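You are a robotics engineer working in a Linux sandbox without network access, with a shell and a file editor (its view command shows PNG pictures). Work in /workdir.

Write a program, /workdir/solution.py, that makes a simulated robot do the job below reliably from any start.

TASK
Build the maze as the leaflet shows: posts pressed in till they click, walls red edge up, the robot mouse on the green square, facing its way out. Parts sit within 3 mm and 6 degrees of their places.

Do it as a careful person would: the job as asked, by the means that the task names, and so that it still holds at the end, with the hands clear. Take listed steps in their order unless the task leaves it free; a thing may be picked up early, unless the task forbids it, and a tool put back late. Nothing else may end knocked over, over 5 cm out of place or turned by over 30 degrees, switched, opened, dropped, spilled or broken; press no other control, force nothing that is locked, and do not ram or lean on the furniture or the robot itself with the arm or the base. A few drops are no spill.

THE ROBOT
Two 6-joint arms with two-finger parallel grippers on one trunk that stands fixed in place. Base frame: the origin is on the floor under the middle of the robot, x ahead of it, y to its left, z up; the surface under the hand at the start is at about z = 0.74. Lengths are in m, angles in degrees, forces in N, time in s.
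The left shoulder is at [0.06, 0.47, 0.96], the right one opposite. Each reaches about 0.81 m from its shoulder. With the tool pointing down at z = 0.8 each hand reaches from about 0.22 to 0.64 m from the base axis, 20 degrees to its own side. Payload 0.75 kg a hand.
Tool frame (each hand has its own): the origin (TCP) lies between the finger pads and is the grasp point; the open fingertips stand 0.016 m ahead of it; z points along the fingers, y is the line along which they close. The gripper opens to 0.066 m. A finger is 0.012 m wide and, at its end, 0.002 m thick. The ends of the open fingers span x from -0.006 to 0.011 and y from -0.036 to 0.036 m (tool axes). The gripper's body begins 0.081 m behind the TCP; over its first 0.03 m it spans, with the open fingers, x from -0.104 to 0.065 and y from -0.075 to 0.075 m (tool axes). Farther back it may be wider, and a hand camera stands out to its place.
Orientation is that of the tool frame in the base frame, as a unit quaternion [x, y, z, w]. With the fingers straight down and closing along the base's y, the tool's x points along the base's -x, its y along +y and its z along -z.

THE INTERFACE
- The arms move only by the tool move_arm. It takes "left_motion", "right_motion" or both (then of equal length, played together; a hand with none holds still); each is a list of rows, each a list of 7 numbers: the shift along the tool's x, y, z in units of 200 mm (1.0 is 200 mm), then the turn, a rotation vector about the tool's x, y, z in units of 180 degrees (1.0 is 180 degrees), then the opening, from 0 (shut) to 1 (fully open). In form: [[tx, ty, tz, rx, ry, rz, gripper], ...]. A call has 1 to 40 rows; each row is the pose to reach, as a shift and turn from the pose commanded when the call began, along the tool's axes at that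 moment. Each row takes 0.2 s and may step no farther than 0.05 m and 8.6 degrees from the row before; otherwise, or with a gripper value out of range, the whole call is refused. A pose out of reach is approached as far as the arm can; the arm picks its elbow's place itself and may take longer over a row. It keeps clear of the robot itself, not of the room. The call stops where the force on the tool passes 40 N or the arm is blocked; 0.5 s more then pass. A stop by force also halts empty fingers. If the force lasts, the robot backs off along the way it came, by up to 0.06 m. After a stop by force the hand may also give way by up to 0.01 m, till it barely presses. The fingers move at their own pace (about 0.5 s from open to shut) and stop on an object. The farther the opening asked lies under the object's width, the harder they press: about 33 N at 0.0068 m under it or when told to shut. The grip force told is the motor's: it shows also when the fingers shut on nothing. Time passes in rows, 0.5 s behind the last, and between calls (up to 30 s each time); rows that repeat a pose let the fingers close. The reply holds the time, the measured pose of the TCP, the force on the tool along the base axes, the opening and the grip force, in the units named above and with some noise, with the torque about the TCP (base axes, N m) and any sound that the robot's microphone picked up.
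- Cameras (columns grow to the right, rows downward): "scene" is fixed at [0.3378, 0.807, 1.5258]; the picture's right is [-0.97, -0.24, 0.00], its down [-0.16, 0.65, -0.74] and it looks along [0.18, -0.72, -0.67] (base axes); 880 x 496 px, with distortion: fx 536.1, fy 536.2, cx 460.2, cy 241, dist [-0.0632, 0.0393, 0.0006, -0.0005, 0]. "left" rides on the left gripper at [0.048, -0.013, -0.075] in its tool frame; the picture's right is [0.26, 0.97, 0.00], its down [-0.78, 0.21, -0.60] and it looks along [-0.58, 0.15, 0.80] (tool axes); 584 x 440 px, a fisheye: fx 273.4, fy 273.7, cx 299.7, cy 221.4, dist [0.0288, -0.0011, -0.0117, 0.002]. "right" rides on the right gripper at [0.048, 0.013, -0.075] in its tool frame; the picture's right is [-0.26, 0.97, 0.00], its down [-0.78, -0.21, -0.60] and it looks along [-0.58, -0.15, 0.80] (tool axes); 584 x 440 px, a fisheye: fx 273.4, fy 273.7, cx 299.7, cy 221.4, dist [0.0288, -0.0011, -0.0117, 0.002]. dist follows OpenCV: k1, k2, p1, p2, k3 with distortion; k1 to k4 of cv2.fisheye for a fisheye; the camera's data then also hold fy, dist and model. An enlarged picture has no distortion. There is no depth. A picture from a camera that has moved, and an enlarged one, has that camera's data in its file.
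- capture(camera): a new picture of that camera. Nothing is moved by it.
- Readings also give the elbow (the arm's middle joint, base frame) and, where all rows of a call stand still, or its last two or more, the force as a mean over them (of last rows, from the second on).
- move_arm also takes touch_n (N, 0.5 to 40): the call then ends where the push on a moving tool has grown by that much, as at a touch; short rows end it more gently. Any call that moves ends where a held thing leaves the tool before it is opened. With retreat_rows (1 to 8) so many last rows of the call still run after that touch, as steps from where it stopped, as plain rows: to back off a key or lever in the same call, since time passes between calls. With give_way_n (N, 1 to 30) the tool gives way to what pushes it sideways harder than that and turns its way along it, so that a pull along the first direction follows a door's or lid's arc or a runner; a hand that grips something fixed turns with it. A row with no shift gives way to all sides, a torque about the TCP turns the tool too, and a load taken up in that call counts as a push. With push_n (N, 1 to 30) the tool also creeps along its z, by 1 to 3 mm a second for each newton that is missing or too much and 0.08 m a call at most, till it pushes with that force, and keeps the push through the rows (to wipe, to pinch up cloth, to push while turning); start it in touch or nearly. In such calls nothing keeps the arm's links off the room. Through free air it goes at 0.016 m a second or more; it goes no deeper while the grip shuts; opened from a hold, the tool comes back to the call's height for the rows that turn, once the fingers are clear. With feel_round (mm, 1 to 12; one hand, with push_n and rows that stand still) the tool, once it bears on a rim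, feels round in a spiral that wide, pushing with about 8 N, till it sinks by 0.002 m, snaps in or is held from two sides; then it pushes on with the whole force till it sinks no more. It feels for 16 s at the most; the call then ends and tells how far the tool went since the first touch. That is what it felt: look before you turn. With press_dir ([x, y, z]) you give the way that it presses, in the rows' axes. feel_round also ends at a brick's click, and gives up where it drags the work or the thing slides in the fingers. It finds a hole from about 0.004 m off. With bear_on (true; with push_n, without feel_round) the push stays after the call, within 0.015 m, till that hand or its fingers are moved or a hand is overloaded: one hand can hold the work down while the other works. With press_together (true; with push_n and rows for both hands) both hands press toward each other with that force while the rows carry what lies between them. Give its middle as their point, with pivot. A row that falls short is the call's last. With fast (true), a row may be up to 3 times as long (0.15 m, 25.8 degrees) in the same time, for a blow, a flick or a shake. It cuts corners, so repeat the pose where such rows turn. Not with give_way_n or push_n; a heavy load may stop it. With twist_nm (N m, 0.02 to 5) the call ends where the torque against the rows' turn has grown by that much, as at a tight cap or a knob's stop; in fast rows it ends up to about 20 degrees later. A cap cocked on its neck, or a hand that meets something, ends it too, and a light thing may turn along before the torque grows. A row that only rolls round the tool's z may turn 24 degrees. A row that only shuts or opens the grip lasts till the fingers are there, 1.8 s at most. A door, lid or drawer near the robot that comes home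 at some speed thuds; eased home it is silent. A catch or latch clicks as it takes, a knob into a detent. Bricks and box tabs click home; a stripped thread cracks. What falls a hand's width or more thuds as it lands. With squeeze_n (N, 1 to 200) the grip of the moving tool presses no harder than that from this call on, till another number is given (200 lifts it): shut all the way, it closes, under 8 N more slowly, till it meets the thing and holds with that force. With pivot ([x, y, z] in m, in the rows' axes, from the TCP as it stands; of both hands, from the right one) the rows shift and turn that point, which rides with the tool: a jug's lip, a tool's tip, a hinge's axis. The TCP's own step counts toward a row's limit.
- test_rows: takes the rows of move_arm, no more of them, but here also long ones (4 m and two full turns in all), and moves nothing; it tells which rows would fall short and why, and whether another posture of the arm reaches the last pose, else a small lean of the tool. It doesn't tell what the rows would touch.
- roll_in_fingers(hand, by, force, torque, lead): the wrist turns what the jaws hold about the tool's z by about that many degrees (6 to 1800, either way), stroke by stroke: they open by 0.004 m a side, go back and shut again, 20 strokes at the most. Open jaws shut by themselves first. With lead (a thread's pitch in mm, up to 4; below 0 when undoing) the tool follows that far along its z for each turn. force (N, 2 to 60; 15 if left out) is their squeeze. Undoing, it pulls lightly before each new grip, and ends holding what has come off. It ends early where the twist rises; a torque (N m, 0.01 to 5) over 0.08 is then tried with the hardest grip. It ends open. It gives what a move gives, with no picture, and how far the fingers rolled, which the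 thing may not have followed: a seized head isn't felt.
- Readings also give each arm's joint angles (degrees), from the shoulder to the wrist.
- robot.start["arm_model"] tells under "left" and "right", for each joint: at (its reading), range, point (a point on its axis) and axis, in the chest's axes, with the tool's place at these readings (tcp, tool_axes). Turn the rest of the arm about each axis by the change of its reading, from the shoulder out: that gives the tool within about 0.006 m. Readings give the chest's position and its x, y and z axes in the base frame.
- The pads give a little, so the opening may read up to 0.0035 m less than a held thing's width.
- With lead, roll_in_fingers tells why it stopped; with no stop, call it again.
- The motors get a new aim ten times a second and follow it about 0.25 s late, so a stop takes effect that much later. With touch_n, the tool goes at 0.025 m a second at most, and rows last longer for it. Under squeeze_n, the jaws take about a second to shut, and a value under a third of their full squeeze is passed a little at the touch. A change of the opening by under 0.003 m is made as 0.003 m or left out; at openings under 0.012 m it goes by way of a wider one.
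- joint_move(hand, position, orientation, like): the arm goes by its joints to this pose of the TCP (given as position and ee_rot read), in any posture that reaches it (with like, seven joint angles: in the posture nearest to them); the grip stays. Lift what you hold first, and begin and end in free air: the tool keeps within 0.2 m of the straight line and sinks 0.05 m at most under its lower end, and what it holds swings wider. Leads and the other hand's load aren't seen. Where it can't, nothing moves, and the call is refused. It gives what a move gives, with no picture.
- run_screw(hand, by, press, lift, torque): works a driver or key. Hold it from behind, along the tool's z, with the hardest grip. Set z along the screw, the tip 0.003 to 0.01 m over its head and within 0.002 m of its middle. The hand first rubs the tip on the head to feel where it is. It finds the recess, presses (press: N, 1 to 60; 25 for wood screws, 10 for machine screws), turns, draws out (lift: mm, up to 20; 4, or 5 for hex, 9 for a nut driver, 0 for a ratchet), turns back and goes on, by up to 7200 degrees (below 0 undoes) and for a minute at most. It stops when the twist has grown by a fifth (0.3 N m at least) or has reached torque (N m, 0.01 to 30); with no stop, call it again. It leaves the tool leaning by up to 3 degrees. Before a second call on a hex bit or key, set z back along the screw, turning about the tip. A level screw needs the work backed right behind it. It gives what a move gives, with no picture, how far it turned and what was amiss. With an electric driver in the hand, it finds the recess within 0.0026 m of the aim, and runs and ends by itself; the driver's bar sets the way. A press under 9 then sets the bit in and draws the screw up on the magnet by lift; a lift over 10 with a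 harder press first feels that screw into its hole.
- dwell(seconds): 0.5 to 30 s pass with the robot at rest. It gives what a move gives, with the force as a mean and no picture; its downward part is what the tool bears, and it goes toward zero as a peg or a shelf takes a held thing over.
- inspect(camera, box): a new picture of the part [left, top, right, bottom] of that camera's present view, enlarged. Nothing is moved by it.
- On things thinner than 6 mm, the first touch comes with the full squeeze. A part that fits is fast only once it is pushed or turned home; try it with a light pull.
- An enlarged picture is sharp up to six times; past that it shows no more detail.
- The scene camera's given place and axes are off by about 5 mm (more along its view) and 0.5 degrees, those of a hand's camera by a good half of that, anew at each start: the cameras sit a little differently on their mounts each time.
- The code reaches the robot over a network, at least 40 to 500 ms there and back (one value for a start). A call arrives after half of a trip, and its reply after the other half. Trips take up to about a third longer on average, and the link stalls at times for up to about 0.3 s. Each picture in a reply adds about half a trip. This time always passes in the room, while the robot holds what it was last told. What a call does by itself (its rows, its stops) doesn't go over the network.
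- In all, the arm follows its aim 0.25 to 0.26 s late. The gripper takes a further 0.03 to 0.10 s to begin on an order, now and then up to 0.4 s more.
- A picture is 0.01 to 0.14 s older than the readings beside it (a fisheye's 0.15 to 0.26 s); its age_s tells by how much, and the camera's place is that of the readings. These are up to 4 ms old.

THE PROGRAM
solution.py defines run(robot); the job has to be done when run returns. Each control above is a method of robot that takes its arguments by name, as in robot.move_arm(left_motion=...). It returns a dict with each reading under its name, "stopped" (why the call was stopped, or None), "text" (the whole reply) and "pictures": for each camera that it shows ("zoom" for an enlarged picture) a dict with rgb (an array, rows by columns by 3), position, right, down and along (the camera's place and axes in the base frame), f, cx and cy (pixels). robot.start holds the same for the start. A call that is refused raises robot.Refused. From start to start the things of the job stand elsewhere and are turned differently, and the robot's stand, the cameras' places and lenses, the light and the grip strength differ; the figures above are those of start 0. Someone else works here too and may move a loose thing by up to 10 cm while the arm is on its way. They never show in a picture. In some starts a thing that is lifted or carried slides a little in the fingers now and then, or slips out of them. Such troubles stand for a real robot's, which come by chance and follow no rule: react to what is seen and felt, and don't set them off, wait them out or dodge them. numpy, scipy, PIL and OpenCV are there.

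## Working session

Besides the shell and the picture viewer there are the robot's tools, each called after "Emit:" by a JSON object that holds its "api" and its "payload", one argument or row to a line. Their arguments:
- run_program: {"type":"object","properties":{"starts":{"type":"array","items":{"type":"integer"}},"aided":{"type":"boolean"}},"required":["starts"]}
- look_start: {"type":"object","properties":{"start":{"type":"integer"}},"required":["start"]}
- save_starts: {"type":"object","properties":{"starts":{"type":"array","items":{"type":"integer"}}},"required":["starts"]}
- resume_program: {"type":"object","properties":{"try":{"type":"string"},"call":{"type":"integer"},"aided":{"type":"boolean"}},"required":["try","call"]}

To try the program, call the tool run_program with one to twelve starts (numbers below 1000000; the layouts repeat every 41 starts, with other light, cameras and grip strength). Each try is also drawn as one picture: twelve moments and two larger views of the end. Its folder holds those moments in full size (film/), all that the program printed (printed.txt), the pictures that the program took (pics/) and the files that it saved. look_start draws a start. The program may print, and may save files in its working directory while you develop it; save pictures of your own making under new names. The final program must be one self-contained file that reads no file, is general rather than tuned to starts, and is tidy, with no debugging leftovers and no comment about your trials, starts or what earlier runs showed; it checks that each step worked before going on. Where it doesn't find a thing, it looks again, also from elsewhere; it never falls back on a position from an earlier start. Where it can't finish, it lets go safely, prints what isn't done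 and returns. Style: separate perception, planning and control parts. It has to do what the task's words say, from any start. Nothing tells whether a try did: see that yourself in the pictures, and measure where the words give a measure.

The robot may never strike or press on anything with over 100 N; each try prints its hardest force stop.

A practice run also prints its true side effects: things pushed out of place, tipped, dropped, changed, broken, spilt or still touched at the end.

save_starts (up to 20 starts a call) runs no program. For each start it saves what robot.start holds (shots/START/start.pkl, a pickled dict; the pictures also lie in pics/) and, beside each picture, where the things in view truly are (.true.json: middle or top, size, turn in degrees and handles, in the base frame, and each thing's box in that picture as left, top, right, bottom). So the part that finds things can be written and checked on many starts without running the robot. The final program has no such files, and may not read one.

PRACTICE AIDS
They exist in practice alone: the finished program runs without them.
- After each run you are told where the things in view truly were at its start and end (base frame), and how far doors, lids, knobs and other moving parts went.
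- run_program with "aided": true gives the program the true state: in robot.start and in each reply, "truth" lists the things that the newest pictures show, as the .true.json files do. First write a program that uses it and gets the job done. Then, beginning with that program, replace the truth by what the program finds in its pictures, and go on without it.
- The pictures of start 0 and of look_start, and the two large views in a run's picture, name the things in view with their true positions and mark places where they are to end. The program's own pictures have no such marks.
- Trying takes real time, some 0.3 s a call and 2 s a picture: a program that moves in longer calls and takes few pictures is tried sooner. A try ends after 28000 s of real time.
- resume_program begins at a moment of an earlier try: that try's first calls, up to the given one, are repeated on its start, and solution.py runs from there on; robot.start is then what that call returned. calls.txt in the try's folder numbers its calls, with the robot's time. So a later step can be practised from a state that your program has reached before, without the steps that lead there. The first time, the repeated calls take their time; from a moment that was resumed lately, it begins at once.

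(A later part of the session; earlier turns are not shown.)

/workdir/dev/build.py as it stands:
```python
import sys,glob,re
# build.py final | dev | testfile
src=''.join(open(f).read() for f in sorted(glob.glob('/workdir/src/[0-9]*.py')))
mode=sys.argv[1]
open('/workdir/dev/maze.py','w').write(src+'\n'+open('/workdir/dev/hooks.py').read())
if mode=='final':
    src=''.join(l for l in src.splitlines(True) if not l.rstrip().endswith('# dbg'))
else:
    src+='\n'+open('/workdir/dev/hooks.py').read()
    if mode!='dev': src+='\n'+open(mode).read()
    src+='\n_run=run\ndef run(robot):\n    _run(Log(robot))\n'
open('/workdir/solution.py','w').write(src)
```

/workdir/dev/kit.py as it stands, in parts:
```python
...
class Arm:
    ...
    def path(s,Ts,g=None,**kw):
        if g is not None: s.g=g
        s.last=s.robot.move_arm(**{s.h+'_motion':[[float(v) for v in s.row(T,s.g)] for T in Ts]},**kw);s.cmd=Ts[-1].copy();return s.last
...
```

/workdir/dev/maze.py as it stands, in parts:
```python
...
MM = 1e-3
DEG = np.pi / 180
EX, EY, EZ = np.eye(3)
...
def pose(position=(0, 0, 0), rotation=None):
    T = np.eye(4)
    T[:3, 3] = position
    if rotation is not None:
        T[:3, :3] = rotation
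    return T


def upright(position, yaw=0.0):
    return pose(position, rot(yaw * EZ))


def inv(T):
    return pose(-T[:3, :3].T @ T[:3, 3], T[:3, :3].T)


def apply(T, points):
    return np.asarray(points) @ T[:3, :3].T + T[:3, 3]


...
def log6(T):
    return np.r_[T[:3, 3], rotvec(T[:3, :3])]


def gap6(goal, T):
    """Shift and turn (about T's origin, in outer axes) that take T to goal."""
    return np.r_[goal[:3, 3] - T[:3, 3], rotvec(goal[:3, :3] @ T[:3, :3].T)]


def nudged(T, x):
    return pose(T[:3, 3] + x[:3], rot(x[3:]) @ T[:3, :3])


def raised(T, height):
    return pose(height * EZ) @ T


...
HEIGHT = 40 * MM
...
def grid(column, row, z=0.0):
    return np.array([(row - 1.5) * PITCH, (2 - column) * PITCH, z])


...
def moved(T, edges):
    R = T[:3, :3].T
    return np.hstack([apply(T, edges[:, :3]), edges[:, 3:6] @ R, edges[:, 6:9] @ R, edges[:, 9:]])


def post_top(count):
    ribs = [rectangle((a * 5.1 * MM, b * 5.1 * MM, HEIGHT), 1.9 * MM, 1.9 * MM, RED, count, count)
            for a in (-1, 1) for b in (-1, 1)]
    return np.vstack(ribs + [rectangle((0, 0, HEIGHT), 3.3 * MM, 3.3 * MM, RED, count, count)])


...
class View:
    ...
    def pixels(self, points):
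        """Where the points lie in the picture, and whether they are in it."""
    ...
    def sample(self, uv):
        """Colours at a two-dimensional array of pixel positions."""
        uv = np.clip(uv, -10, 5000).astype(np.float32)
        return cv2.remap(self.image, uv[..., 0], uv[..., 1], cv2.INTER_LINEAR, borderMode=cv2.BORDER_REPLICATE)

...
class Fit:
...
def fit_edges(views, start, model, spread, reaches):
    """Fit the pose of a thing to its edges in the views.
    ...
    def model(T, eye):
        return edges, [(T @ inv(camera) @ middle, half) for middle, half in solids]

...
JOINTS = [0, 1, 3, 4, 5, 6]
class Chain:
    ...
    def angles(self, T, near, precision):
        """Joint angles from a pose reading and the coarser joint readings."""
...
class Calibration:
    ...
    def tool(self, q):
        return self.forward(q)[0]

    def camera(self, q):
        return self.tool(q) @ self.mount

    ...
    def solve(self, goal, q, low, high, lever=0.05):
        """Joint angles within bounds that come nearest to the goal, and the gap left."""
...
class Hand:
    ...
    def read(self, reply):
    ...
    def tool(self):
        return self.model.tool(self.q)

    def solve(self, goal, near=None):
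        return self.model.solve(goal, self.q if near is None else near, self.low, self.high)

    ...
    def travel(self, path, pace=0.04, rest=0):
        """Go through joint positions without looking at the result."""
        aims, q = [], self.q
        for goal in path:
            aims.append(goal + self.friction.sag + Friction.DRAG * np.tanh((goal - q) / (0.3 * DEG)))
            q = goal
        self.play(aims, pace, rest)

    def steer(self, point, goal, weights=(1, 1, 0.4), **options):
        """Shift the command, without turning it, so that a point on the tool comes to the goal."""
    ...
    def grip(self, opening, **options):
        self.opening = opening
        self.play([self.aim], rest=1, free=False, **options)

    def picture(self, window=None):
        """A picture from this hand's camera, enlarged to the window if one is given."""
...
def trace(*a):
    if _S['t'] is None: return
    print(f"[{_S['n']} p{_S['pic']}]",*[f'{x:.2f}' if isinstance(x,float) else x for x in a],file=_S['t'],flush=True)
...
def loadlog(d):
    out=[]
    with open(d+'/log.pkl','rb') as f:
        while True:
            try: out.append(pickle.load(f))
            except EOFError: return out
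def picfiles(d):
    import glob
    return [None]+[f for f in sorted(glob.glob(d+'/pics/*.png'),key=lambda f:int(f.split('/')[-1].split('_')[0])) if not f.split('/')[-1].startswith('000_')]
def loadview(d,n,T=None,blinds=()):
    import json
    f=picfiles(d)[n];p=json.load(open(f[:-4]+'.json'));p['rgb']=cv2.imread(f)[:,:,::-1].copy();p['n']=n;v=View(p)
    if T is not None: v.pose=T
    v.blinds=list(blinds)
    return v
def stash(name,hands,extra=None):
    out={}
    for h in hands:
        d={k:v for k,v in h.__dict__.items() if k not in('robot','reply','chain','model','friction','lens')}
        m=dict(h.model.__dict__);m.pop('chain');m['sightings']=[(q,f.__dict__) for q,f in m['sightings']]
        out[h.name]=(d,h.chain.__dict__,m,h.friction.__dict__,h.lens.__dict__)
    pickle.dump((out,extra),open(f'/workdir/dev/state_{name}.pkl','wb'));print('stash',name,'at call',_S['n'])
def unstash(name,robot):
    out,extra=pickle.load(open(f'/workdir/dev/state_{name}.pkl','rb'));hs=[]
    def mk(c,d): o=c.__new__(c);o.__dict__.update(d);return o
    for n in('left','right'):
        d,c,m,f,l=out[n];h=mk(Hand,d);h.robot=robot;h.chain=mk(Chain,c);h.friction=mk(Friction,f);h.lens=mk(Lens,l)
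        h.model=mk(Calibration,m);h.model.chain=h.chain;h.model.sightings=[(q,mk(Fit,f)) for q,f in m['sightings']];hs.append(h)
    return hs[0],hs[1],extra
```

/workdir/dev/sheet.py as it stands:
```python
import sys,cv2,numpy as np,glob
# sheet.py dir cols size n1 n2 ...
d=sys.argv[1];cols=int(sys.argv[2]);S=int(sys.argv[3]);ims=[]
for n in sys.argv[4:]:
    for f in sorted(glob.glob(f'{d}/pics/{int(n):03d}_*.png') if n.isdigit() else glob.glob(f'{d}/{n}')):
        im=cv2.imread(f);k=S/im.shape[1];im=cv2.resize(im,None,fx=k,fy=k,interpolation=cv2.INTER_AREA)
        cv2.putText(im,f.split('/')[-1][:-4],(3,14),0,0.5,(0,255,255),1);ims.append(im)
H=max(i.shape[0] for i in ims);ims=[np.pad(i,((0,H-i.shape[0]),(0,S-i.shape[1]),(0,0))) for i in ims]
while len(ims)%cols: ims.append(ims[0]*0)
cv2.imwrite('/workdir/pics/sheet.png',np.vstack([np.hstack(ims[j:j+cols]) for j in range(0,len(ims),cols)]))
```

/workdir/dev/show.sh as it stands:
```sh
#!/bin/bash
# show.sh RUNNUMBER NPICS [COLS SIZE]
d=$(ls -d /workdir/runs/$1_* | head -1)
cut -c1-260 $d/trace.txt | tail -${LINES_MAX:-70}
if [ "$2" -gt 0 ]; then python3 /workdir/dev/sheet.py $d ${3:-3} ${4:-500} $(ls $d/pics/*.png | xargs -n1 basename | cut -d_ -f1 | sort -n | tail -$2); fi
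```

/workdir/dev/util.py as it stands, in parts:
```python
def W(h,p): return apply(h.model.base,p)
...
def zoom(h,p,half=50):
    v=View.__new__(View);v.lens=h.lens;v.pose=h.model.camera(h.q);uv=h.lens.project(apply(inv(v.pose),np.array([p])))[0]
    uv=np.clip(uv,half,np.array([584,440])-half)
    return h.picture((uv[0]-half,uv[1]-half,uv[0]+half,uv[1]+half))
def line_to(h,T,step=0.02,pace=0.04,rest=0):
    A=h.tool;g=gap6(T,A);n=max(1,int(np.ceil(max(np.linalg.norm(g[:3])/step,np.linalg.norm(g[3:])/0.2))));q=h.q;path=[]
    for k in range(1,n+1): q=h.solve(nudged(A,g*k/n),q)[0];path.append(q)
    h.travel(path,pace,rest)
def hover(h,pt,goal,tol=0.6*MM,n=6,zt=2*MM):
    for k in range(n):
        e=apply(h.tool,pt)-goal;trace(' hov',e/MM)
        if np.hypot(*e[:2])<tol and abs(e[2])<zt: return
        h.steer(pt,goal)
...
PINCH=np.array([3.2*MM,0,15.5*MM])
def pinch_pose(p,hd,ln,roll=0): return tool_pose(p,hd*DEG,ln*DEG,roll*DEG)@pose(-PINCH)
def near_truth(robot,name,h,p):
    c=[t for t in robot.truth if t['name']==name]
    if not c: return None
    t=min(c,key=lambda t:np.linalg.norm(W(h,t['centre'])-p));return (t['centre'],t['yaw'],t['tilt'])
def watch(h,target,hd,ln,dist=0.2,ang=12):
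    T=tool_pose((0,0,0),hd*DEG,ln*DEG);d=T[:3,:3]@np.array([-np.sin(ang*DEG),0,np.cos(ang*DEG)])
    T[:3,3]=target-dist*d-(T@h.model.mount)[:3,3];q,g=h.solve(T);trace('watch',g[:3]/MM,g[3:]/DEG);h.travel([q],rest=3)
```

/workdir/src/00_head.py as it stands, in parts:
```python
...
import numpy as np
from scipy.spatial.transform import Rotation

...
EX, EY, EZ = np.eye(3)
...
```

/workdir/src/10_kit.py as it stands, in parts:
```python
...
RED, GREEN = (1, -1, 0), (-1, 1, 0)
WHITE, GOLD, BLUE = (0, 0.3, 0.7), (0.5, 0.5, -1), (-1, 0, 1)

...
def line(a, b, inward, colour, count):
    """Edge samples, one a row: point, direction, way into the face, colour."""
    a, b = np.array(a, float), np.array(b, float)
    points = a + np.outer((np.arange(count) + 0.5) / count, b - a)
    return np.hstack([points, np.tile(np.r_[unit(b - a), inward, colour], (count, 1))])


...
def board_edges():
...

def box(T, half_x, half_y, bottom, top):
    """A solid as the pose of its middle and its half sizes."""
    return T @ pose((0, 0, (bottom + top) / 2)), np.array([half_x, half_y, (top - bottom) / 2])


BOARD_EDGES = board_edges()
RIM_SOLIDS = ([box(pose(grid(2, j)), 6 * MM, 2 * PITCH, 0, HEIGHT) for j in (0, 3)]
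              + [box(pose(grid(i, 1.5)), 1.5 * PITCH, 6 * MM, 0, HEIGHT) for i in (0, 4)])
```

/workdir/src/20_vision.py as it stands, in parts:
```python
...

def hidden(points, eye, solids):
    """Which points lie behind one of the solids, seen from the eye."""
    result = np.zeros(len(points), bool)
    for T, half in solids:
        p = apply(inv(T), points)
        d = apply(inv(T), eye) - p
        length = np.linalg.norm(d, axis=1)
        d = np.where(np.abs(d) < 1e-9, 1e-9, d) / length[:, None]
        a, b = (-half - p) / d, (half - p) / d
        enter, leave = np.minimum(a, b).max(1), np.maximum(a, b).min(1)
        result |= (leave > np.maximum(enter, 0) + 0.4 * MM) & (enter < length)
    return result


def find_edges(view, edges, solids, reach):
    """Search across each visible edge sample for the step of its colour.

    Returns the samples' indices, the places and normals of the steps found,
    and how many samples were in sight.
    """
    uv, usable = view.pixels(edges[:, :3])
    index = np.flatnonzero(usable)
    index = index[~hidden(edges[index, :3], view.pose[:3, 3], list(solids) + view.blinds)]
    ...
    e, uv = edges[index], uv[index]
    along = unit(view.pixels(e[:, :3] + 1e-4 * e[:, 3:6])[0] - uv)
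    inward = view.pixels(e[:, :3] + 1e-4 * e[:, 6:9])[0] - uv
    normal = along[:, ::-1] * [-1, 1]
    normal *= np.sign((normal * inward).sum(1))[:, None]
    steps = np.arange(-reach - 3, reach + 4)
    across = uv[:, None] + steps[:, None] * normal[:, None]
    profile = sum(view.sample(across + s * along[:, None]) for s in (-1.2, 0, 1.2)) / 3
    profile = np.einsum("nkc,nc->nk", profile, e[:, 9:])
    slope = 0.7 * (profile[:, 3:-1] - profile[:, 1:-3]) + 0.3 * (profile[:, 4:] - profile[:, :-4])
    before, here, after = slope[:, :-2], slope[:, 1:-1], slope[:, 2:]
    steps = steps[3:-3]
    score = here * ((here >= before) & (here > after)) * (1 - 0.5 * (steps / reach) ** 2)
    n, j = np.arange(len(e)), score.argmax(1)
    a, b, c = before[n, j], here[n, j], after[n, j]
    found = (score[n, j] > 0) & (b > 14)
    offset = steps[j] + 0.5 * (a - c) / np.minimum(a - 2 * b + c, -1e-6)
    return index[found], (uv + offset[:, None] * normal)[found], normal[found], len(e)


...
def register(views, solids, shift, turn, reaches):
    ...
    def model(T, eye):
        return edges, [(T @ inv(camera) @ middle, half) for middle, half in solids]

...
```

View /workdir/pics/sheet.png

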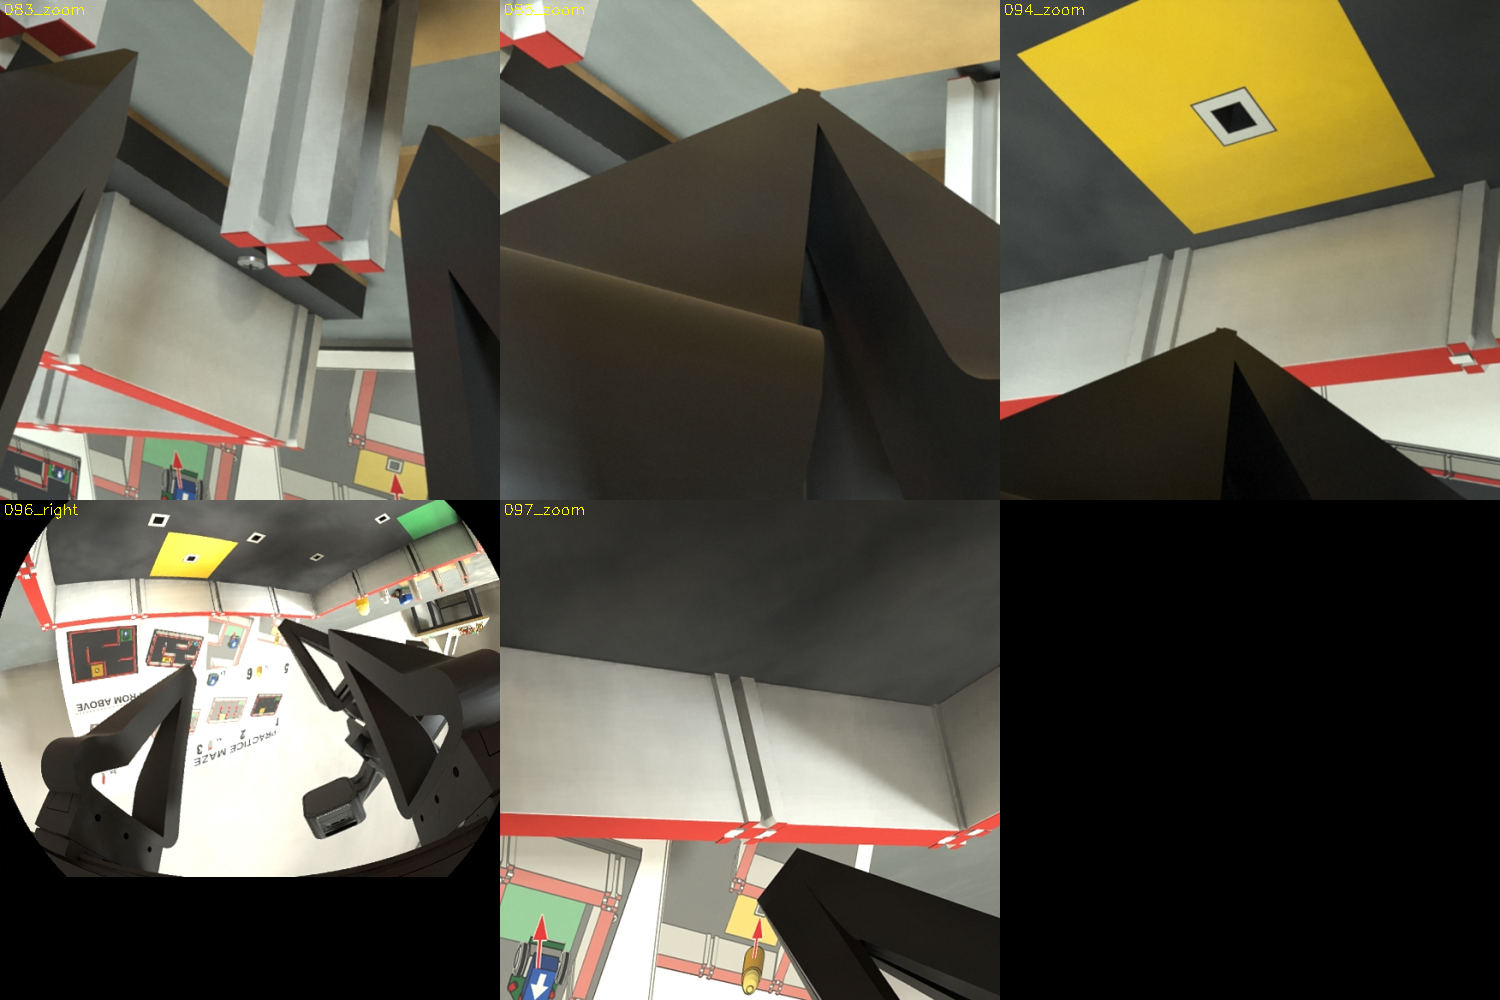

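```bash
cd /workdir; cat > dev/ov.py <<'EOF'
import sys;sys.path.insert(0,'/workdir/dev')
from maze import *
import glob
def rundir(n): return sorted(glob.glob(f'/workdir/runs/{int(n):03d}_*'))[0]
def views_of(d,hands):
    "all hand views with calibrated pose"
    lg=loadlog(d);pf=picfiles(d);out=[];last=None
    n=sum(1 for x in lg if x[0] in('capture','inspect'));off=len(pf)-1-n;k=0
    for name,kw,r in lg:
        if name in('capture','inspect'):
            k+=1;v=loadview(d,k+off);v.cam=kw['camera'];v.last=last
            if v.cam in hands:
                h=hands[v.cam];q=np.radians(last[f'{v.cam}_joint angles'])[JOINTS]
                q=h.chain.angles(v.told@inv(h.model.told_mount),q,0.03*DEG);v.pose=h.model.camera(q);v.tool=h.model.tool(q);v.q=q
            out.append(v)
        elif name!='keep' and 'left_position' in r: last=r
    return out
def poly(im,v,pts,col=(0,255,0),closed=True):
    uv=v.pixels(np.array(pts))[0];cv2.polylines(im,[np.round(uv*8).astype(np.int32)],closed,col,1,cv2.LINE_AA,3)
def img(v,g=0.7): return np.clip(255*(v.image/255)**g,0,255).astype(np.uint8)[:,:,::-1].copy()
def dots(im,v,pts,col=(0,255,0)):
    for u in v.pixels(np.array(pts))[0]: cv2.circle(im,tuple(int(x) for x in np.round(u*8)),8,col,-1,cv2.LINE_AA,3)
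def save(ims,cols=3):
    H=max(i.shape[0] for i in ims);Wd=max(i.shape[1] for i in ims);ims=[np.pad(i,((0,H-i.shape[0]),(0,Wd-i.shape[1]),(0,0))) for i in ims]
    while len(ims)%cols: ims.append(ims[0]*0)
    cv2.imwrite('/workdir/pics/sheet.png',np.vstack([np.hstack(ims[j:j+cols]) for j in range(0,len(ims),cols)]))
EOF
python3 - <<'EOF'
import sys;sys.path.insert(0,'dev')
from ov import *
L,R,_=unstash('cal0',None);vs=views_of(rundir(22),{'left':L,'right':R})
ims=[]
for v in vs[:2]:
    im=img(v);w=v.last['left_grip_width']
    for s,x0 in((1,-3.5),(-1,0)):
        P=np.array([[x0,0.5,16.5],[x0+10.5,0.5,16.5],[x0+10.5+24,6.5,-52],[x0-29,6.5,-52]])*MM;P[:,1]=s*(P[:,1]+w/2)
        poly(im,v,apply(v.tool,P))
    P=apply(L.model.base,[0.555,0.275,0.792]);P[2]=40*MM
    T0=upright(P-HEIGHT*EZ)
    if v is vs[0]:
        f=fit_edges([v],T0,lambda T,e:(post_top(4),[]),[3*MM,3*MM,0.5*MM,.01,.01,.05],(60,40,20,8,4));print(f.agree,f.seen,log6(f.pose)*1000,P*1000)
        dots(im,v,moved(f.pose,post_top(4))[:,:3],(255,0,0))
        c=apply(f.pose,np.array([[7,7,40],[7,7,20],[-7,-7,40],[-7,-7,20]])*MM);print(apply(inv(v.tool),c)/MM)
    ims.append(im)
save(ims,2)
EOF
```

```text
27 80 [-16.37 277.54  -0.04   4.47  -6.73   6.11] [-15.08 278.05  40.  ]
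[[ -1.64   9.55   7.69]
 [ 10.31   9.74  23.72]
 [ -1.66 -10.25   7.94]
 [ 10.29 -10.05  23.97]]
```

View /workdir/pics/sheet.png

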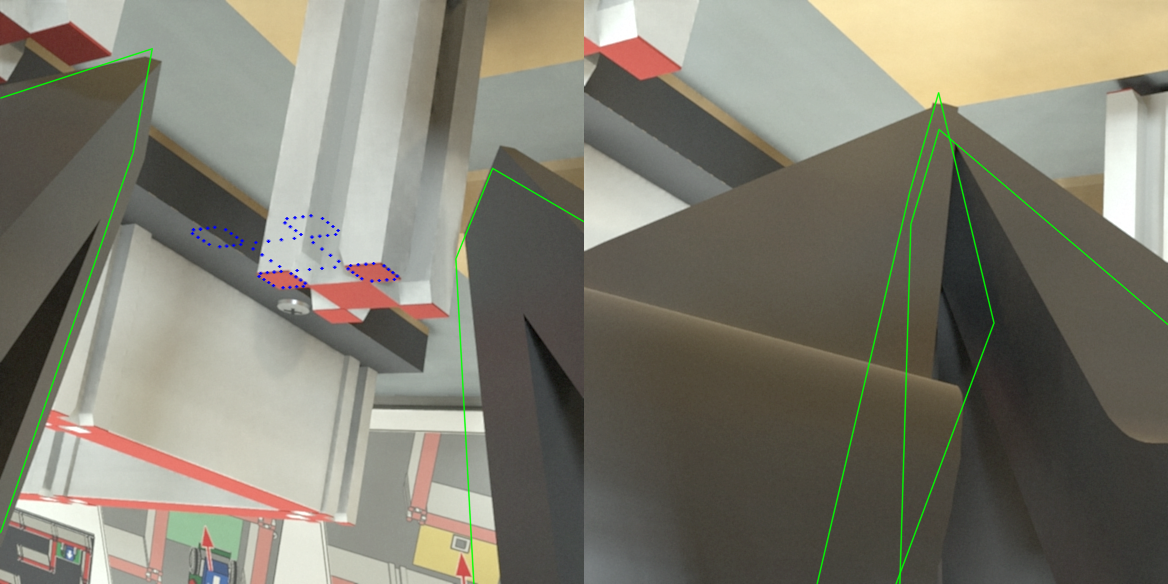

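```bash
cd /workdir; sed -i 's/^def W(h,p).*/def W(h,p): return np.array(p)-[0.56,0,0.752]/' dev/util.py; cat >> dev/util.py <<'EOF'
def see_post(h,P,half=40):
    v=zoom(h,P,half);best=None
    for d in itertools.product((-3*MM,0,3*MM),repeat=2):
        f=fit_edges([v],upright(P-HEIGHT*EZ+[*d,0]),lambda T,e:(post_top(3),[]),[3*MM,3*MM,0.3*MM,.005,.005,.05],(30,15,8,4))
        if best is None or f.agree>best.agree: best=f
    trace('post',best.agree,best.seen,log6(best.pose)*1000);return apply(best.pose,HEIGHT*EZ)
EOF
cat dev/common.py dev/util.py > dev/e4.py; cat >> dev/e4.py <<'EOF'
def run(robot):
    L,R,truth=unstash('cal0',robot)
    P=W(L,[0.555,0.275,0.792]);trace('post top',P/MM)
    G=P-12*MM*EZ;T=pinch_pose(G,-45,38)
    L.opening=32*MM
    L.travel([L.solve(raised(T,0.08))[0]],rest=1)
    line_to(L,raised(T,0.03),rest=3)
    P=see_post(L,P);G=P-12*MM*EZ;T=pinch_pose(G,-45,38)
    hover(L,PINCH,G+0.02*EZ,1*MM)
    L.steer(PINCH,G+0.008*EZ)
    hover(L,PINCH,G,1*MM)
    zoom(L,P,70)
    L.grip(0);trace('grip',L.width/MM,L.reply['left_finger_force'],gap6(T,L.tool)[:3]/MM,gap6(T,L.tool)[3:]/DEG)
    zoom(L,P,70)
    for k in range(3):
        L.steer(PINCH,G+(k+1)*6*MM*EZ);trace('lift',(apply(L.tool,PINCH)-G)/MM,L.force,L.width/MM,near_truth(robot,'maze post',L,G))
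    line_to(L,raised(T,0.08),rest=1)
    G=grid(2,2,0.065);T=pinch_pose(G,-45,38);line_to(L,raised(T,0.03));line_to(L,T,rest=2)
    zoom(L,G-0.01*EZ,90)
    trace(near_truth(robot,'maze post',L,G),L.width/MM)
    watch(R,G-0.02*EZ,45,55)
    R.picture();zoom(R,G-0.015*EZ,50)
    trace(near_truth(robot,'maze post',L,G),L.width/MM)
    stash('post0',(L,R),truth)
EOF
python3 dev/build.py dev/e4.py
```

```text
(no output)
```

Emit:
{"api": "resume_program", "payload": {
  "try": "runs/019_start0",
  "call": 64,
  "aided": true
}}

```text
start 0: the program ran to its end; ended at 89 s after 19 calls; force stops 0; side effects: maze post5 is still touched; maze post5 does not stay where it was left; picture: runs/023_start0/film.png
truly, at the start (base frame, m): maze wall middle [0.344, -0.26, 0.76], turned -89.0 degrees; maze wall middle [0.395, -0.229, 0.76], turned -70.0 degrees; maze wall middle [0.472, -0.284, 0.76], turned -82.0 degrees; maze wall middle [0.537, -0.32, 0.76], turned -111.0 degrees; maze wall middle [0.61, -0.316, 0.76], turned -99.0 degrees; maze wall middle [0.704, -0.334, 0.76], turned -105.0 degrees; goal beacon middle [0.645, 0.265, 0.77], turned 90.0 degrees; robot mouse middle [0.603, 0.413, 0.756], turned -50.0 degrees; maze post middle [0.455, 0.325, 0.768], turned -90.0 degrees; maze post middle [0.505, 0.325, 0.768], turned -90.0 degrees; maze post middle [0.555, 0.325, 0.768], turned -90.0 degrees; maze post middle [0.455, 0.275, 0.768], turned -90.0 degrees; maze post middle [0.505, 0.275, 0.768], turned -90.0 degrees; maze post middle [0.555, 0.275, 0.768], turned -90.0 degrees
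truly, at the end (base frame, m): maze wall middle [0.344, -0.26, 0.76], turned -89.0 degrees; maze wall middle [0.395, -0.229, 0.76], turned -70.0 degrees; maze wall middle [0.472, -0.284, 0.76], turned -82.0 degrees; maze wall middle [0.537, -0.32, 0.76], turned -111.0 degrees; maze wall middle [0.61, -0.316, 0.76], turned -99.0 degrees; maze wall middle [0.704, -0.334, 0.76], turned -105.0 degrees; goal beacon middle [0.645, 0.265, 0.77], turned 90.0 degrees; robot mouse middle [0.603, 0.413, 0.756], turned -50.0 degrees; maze post middle [0.455, 0.325, 0.768], turned -90.0 degrees; maze post middle [0.505, 0.325, 0.768], turned -90.0 degrees; maze post middle [0.555, 0.325, 0.768], turned -90.0 degrees; maze post middle [0.455, 0.275, 0.768], turned -90.0 degrees; maze post middle [0.505, 0.275, 0.768], turned -90.0 degrees; maze post middle [0.605, -0.001, 0.804], turned -90.0 degrees; leaflet middle [0.85, 0.022, 0.873], turned -93.0 degrees
stash post0 at call 19
```

```bash
cd /workdir; dev/show.sh 023 6
```

```text
[0 p0] post top [ -5. 275.  40.]
[3 p1] post 31 60 [ -4.83 275.99   0.42  -2.67  -0.35  -8.8 ]
[3 p1]  hov [-0.66 -0.61 11.42]
[4 p1]  hov [-0.35  0.9  -1.64]
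[5 p1]  hov [-1.89  0.88  5.98]
[6 p1]  hov [0.33 0.42 0.38]
[8 p2] grip 18.40 32.60 [-0.84 -0.   -0.68] [-0.14  0.06 -0.22]
[10 p3] lift [-0.06  0.67  8.18] [-1.8  0.  -5.2] 18.40 ([0.555, 0.275, 0.776], -91.0, 2)
[11 p3] lift [ 0.79  0.06 12.98] [ 0.4  0.3 -5.9] 18.40 ([0.556, 0.275, 0.78], -90.0, 2)
[12 p3] lift [ 0.54  0.01 18.02] [-0.9  0.6 -5.6] 18.40 ([0.555, 0.275, 0.785], -91.0, 2)
[16 p4] ([0.605, -0.001, 0.806], -90.0, 3) 18.40
[16 p4] watch [-0.03  0.06  0.01] [-0.62 -0.23 -0.86]
[19 p6] ([0.605, -0.001, 0.804], -90.0, 3) 18.40
```

View /workdir/pics/sheet.png

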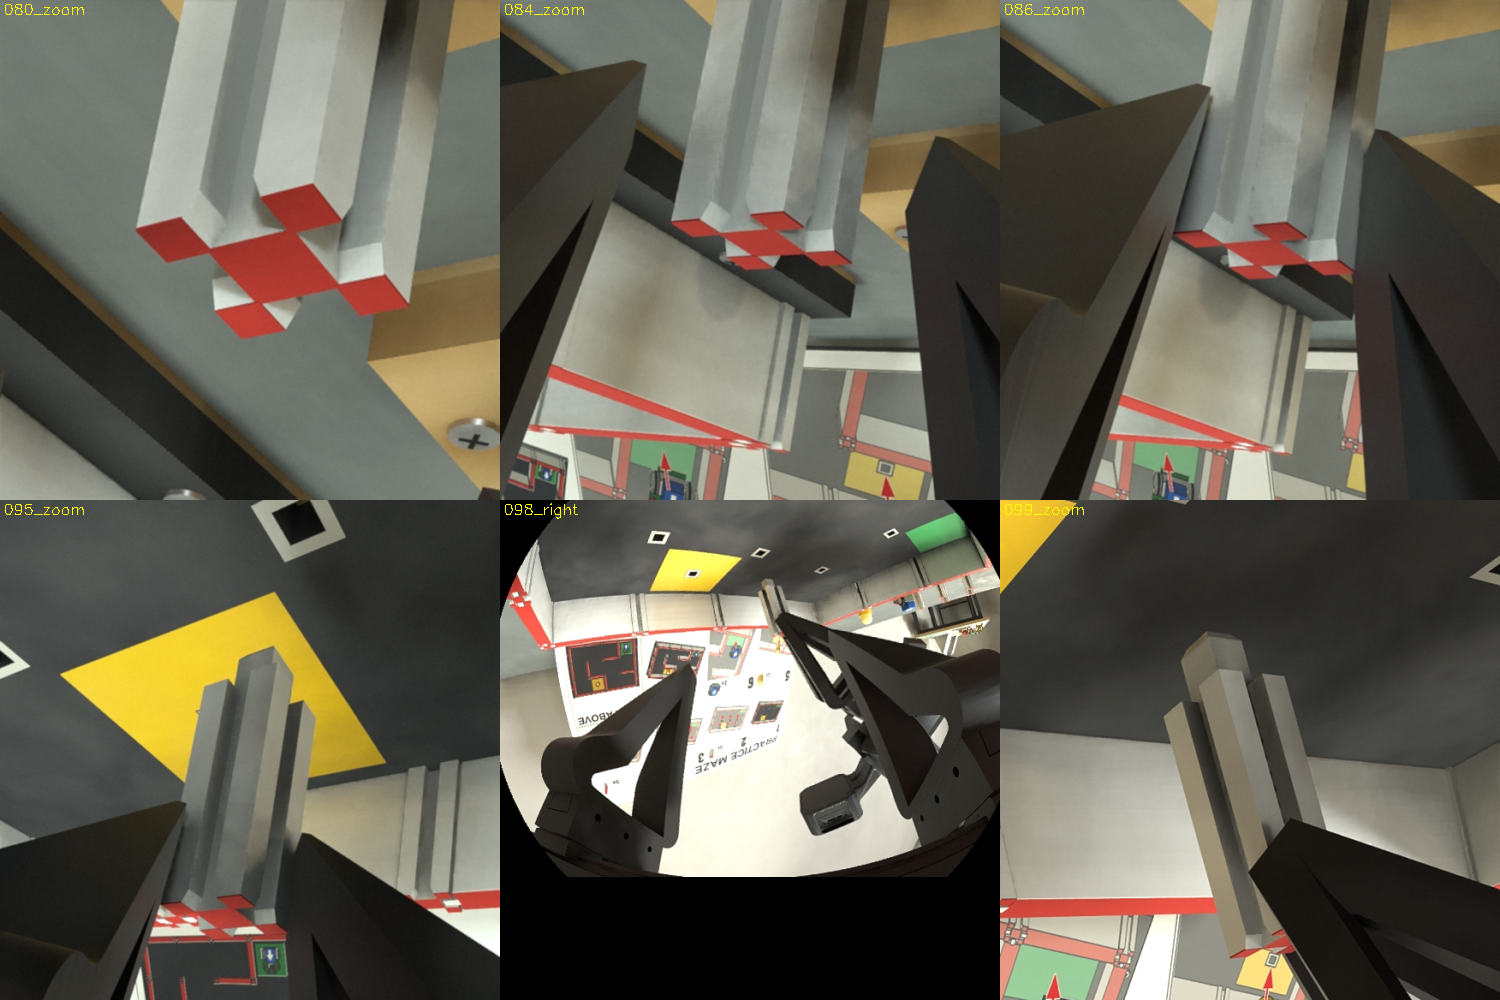

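```bash
cd /workdir; cat dev/common.py dev/util.py > dev/e6.py; cat >> dev/e6.py <<'EOF'
def run(robot):
    L,R,truth=unstash('post0',robot)
    G=apply(L.tool,PINCH)
    zoom(L,G-0.03*EZ,25);zoom(L,G-0.012*EZ,65)
    G=grid(2,1,0.10);line_to(L,pinch_pose(G,-45,38),rest=2)
    watch(R,G-0.02*EZ,90,88,0.15,5)
    G=apply(L.tool,PINCH)
    zoom(R,G-0.012*EZ,60);zoom(R,G-0.032*EZ,25);zoom(R,G+0.008*EZ,25)
    trace(near_truth(robot,'maze post',L,G),L.width/MM,G/MM)
EOF
python3 dev/build.py dev/e6.py; tail -2 runs/023_start0/calls.txt
```

```text
82 88.8 s capture
83 88.9 s inspect
```

Emit:
{"api": "resume_program", "payload": {
  "try": "runs/023_start0",
  "call": 83,
  "aided": true
}}

```text
start 0: the program ran to its end; ended at 94 s after 7 calls; force stops 0; side effects: maze post5 is still touched; picture: runs/024_start0/film.png
truly, at the start (base frame, m): maze wall middle [0.344, -0.26, 0.76], turned -89.0 degrees; maze wall middle [0.395, -0.229, 0.76], turned -70.0 degrees; maze wall middle [0.472, -0.284, 0.76], turned -82.0 degrees; maze wall middle [0.537, -0.32, 0.76], turned -111.0 degrees; maze wall middle [0.61, -0.316, 0.76], turned -99.0 degrees; maze wall middle [0.704, -0.334, 0.76], turned -105.0 degrees; goal beacon middle [0.645, 0.265, 0.77], turned 90.0 degrees; robot mouse middle [0.603, 0.413, 0.756], turned -50.0 degrees; maze post middle [0.455, 0.325, 0.768], turned -90.0 degrees; maze post middle [0.505, 0.325, 0.768], turned -90.0 degrees; maze post middle [0.555, 0.325, 0.768], turned -90.0 degrees; maze post middle [0.455, 0.275, 0.768], turned -90.0 degrees; maze post middle [0.505, 0.275, 0.768], turned -90.0 degrees; maze post middle [0.555, 0.275, 0.768], turned -90.0 degrees
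truly, at the end (base frame, m): maze wall middle [0.344, -0.26, 0.76], turned -89.0 degrees; maze wall middle [0.395, -0.229, 0.76], turned -70.0 degrees; maze wall middle [0.61, -0.316, 0.76], turned -99.0 degrees; maze wall middle [0.704, -0.334, 0.76], turned -105.0 degrees; goal beacon middle [0.645, 0.265, 0.77], turned 90.0 degrees; robot mouse middle [0.603, 0.413, 0.756], turned -50.0 degrees; maze post middle [0.455, 0.325, 0.768], turned -90.0 degrees; maze post middle [0.505, 0.325, 0.768], turned -90.0 degrees; maze post middle [0.555, 0.325, 0.768], turned -90.0 degrees; maze post middle [0.455, 0.275, 0.768], turned -90.0 degrees; maze post middle [0.505, 0.275, 0.768], turned -90.0 degrees; maze post middle [0.509, 0.002, 0.832], turned -91.0 degrees; leaflet middle [0.85, 0.022, 0.873], turned -93.0 degrees
```

```bash
cd /workdir; dev/show.sh 024 5 3 584
```

```text
[3 p2] watch [0. 0. 0.] [-0.  0.  0.]
[7 p5] ([0.509, 0.002, 0.832], -91.0, 2) 18.40 [-51.06   3.79  92.27]
```

View /workdir/pics/sheet.png

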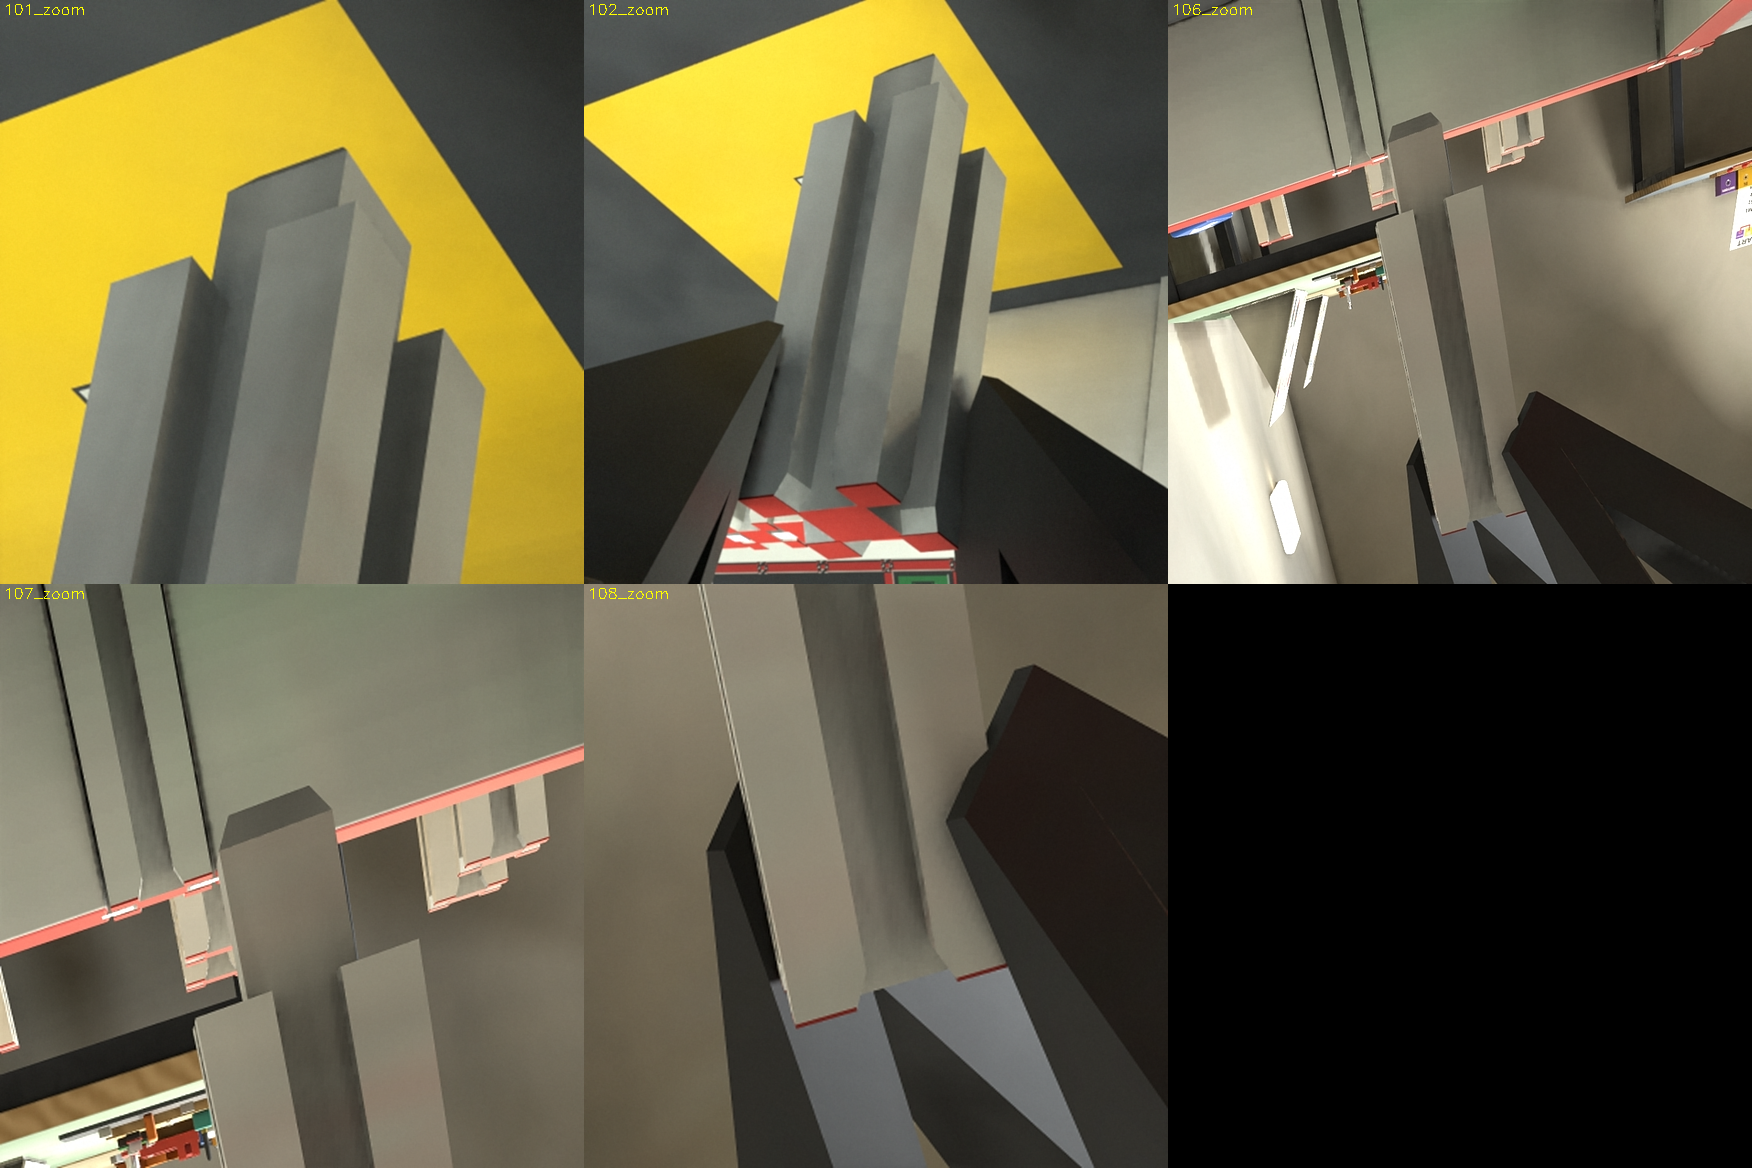

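```bash
cd /workdir; python3 - <<'EOF'
import re
p='src/00_head.py';s=open(p).read()
s=s.replace("from scipy.spatial.transform import Rotation","from scipy.spatial import ConvexHull\nfrom scipy.spatial.transform import Rotation")
s+='''

class Solid:
    """A convex body, as the hull of its corners."""

    def __init__(self, corners, planes=None):
        self.corners = np.array(corners, float)
        if planes is None:
            planes = np.unique(np.round(ConvexHull(self.corners).equations, 7), axis=0)
        self.planes = planes

    def at(self, T):
        return Solid(apply(T, self.corners), self.planes @ inv(T))

    def heights(self, points):
        """How far each point lies outside each face's plane."""
        return points @ self.planes[:, :3].T + self.planes[:, 3]


def box(xs, ys, zs):
    """A solid from its spans in millimetres."""
    return Solid(np.array(list(itertools.product(xs, ys, zs))) * MM)


def placed(T, solids):
    return [solid.at(T) for solid in solids]
'''
open(p,'w').write(s)
p='src/10_kit.py';s=open(p).read()
i=s.index('def box(');s=s[:i]+'''BOARD_EDGES = board_edges()
RIM_SOLIDS = ([box((x - 6, x + 6), (-186, 186), (0, 40)) for x in (-135, 135)]
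              + [box((-141, 141), (y - 6, y + 6), (0, 40)) for y in (-180, 180)])
'''
s=s.replace("WHITE, GOLD, BLUE =","ANY = (0, 0, 0)\nWHITE, GOLD, BLUE =")
open(p,'w').write(s)
p='src/20_vision.py';s=open(p).read()
i=s.index('def hidden');j=s.index('def find_edges')
s=s[:i]+'''def hidden(points, eye, solids):
    """Which points lie behind one of the solids, seen from the eye."""
    result = np.zeros(len(points), bool)
    length = np.linalg.norm(eye - points, axis=1)
    for solid in solids:
        near = solid.heights(points) + 0.05 * MM
        rate = solid.heights(eye) + 0.05 * MM - near
        crossing = -near / np.where(np.abs(rate) < 1e-12, 1e-12, rate)
        enter = np.where(rate < 0, crossing, 0).max(1)
        leave = np.where(rate >= 0, crossing, 1).min(1)
        result |= (leave - np.maximum(enter, 0)) * length > 0.2 * MM
    return result


'''+s[j:]
old=s[s.index('    profile = np.einsum'):s.index('    before, here, after')]
s=s.replace(old,'''    slope = 0.7 * (profile[:, 3:-1] - profile[:, 1:-3]) + 0.3 * (profile[:, 4:] - profile[:, :-4])
    slope = np.where(e[:, 9:].any(1)[:, None], np.einsum("nkc,nc->nk", slope, e[:, 9:]), np.linalg.norm(slope, axis=2))
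''')
s=s.replace("[(T @ inv(camera) @ middle, half) for middle, half in solids]","placed(T @ inv(camera), solids)")
open(p,'w').write(s)
EOF
python3 dev/build.py dev/e6.py
cat > dev/t8.py <<'EOF'
from ov import *
def seg(a,b,n): return line(np.array(a)*MM,np.array(b)*MM,EX*0,ANY,n)
def quarters(rows): return np.vstack([moved(upright((0,0,0),k*np.pi/2),np.vstack(rows)) for k in range(4)])
E=np.vstack([post_top(3),quarters([seg((7,7,1),(7,7,39),24),seg((7,2.2,1),(7,2.2,37),12),seg((7,-2.2,1),(7,-2.2,37),12),seg((7,2.6,0),(7,6.6,0),5),seg((7,-2.6,0),(7,-6.6,0),5)])])
S=[box((a*2.2,a*7),(b*2.2,b*7),(0,38)) for a in(-1,1) for b in(-1,1)]+[box((-3.3,3.3),(-3.3,3.3),(-9,40))]
def fingers(w):
    out=[]
    for s in(1,-1):
        P=np.array([(x,y,z) for x0,x1,y0,y1,z in[(-2.5,9,0,2.5,17),(-31,34,6,27,-50),(-31,34,6,27,-60)] for x in(x0,x1) for y in(y0,y1)for z in[z]])*MM;P[:,1]=s*(P[:,1]+w/2);out.append(Solid(P))
    return out
L,R,_=unstash('post0',None);d=rundir(24)
lg=loadlog(d)
for x in lg: print(x[0],list(x[2].keys())[:3])
EOF
cd dev; python3 t8.py
```

```text
start ['stopped', 'text', 'clock']
inspect ['stopped', 'text', '7.97 times; it has an f, cx and cy of its own']
inspect ['stopped', 'text', '4.10 times; it has an f, cx and cy of its own']
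move_arm ['stopped', 'text', 'clock']
move_arm ['stopped', 'text', 'clock']
inspect ['stopped', 'text', '3.18 times; it has an f, cx and cy of its own']
inspect ['stopped', 'text', '6.69 times; it has an f, cx and cy of its own']
inspect ['stopped', 'text', '7.97 times; it has an f, cx and cy of its own']
```

```bash
cd /workdir/dev; sed -i '$d' t8.py; cat >> t8.py <<'EOF'
vs=views_of(d,{'left':L,'right':R})
def search(views,T0,blinds):
    best=None;rng=np.random.default_rng(0)
    for k in range(25):
        f=fit_edges(views,nudged(T0,rng.normal(size=6)*[.0015,.0015,.0015,.03,.03,.02]*(k>0)),lambda T,e:(E,placed(T,S)),[.004]*3+[.1]*3,(24,14,8,4))
        if best is None or f.agree>best.agree: best=f
    print(best.agree,best.seen,log6(best.pose)[:3]/MM,log6(best.pose)[3:]/DEG,np.sqrt(np.diag(np.linalg.inv(best.information)))*1000);return best
ims=[]
for v in vs[:2]: v.blinds=placed(v.tool,fingers(0.0184))
f1=search(vs[1:2],upright(apply(vs[1].tool,PINCH:=np.array([3.2,0,15.5])*MM)-.028*EZ),[])
print('in hand',log6(inv(vs[1].tool)@f1.pose)*1000)
LT=L.model.tool(L.chain.angles(pose(vs[2].last['left_position'],Rotation.from_quat(vs[2].last['left_ee_rot']).as_matrix()),np.radians(vs[2].last['left_joint angles'])[JOINTS],0.001))
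T2=LT@inv(vs[1].tool)@f1.pose;print(log6(T2)*1000)
for v in vs[2:]: v.blinds=placed(LT,fingers(0.0184))
f2=search(vs[2:3],T2,[])
f2=fit_edges(vs[2:],f2.pose,lambda T,e:(E,placed(T,S)),[.004]*3+[.1]*3,(8,4,3));print(f2.agree,f2.seen,log6(f2.pose)*1000)
for v,f in((vs[1],f1),(vs[2],f2),(vs[3],f2)):
    im=img(v);e=moved(f.pose,E);e=e[~hidden(e[:,:3],v.pose[:3,3],placed(f.pose,S)+v.blinds)];dots(im,v,e[:,:3]);ims.append(im)
for v,y,z0 in((vs[3],-3.5,-12),(vs[4],-7,26)):
    s=0.03*MM;a,b=np.meshgrid(np.arange(-.009,.009,s),z0*MM+np.arange(0,.018,s))
    uv,ins=v.pixels(apply(f2.pose,np.c_[a.ravel(),a.ravel()*0+y*MM,b.ravel()]));im=v.sample(uv.reshape(*a.shape,2));im=np.clip(255*(im/200)**0.8,0,255).astype(np.uint8)[:,:,::-1].copy()
    for k in range(18): x=int(round(k*MM/s));cv2.line(im,(x,0),(x,600),(0,200,0) if k!=9 else (0,0,255),1);cv2.line(im,(0,x),(600,x),(0,200,0),1)
    ims.append(im)
save(ims,3)
EOF
python3 t8.py
```

```text
54 186 [45.89 -1.87 37.26] [-1.86 -2.13 -0.08] [0.57 0.46 0.19 3.76 3.68 6.89]
in hand [   20.88     0.49    38.6   -969.54 -2362.08   314.11]
[-50.4    3.49  64.94 -21.43 -26.71  -5.05]
16 175 [-51.02   4.83  65.85] [ 9.94 -1.51  1.1 ] [ 0.39  3.29  0.68  6.32 10.65 16.34]
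34 263 [-50.93   3.99  65.82 193.03 -26.91  26.66]
```

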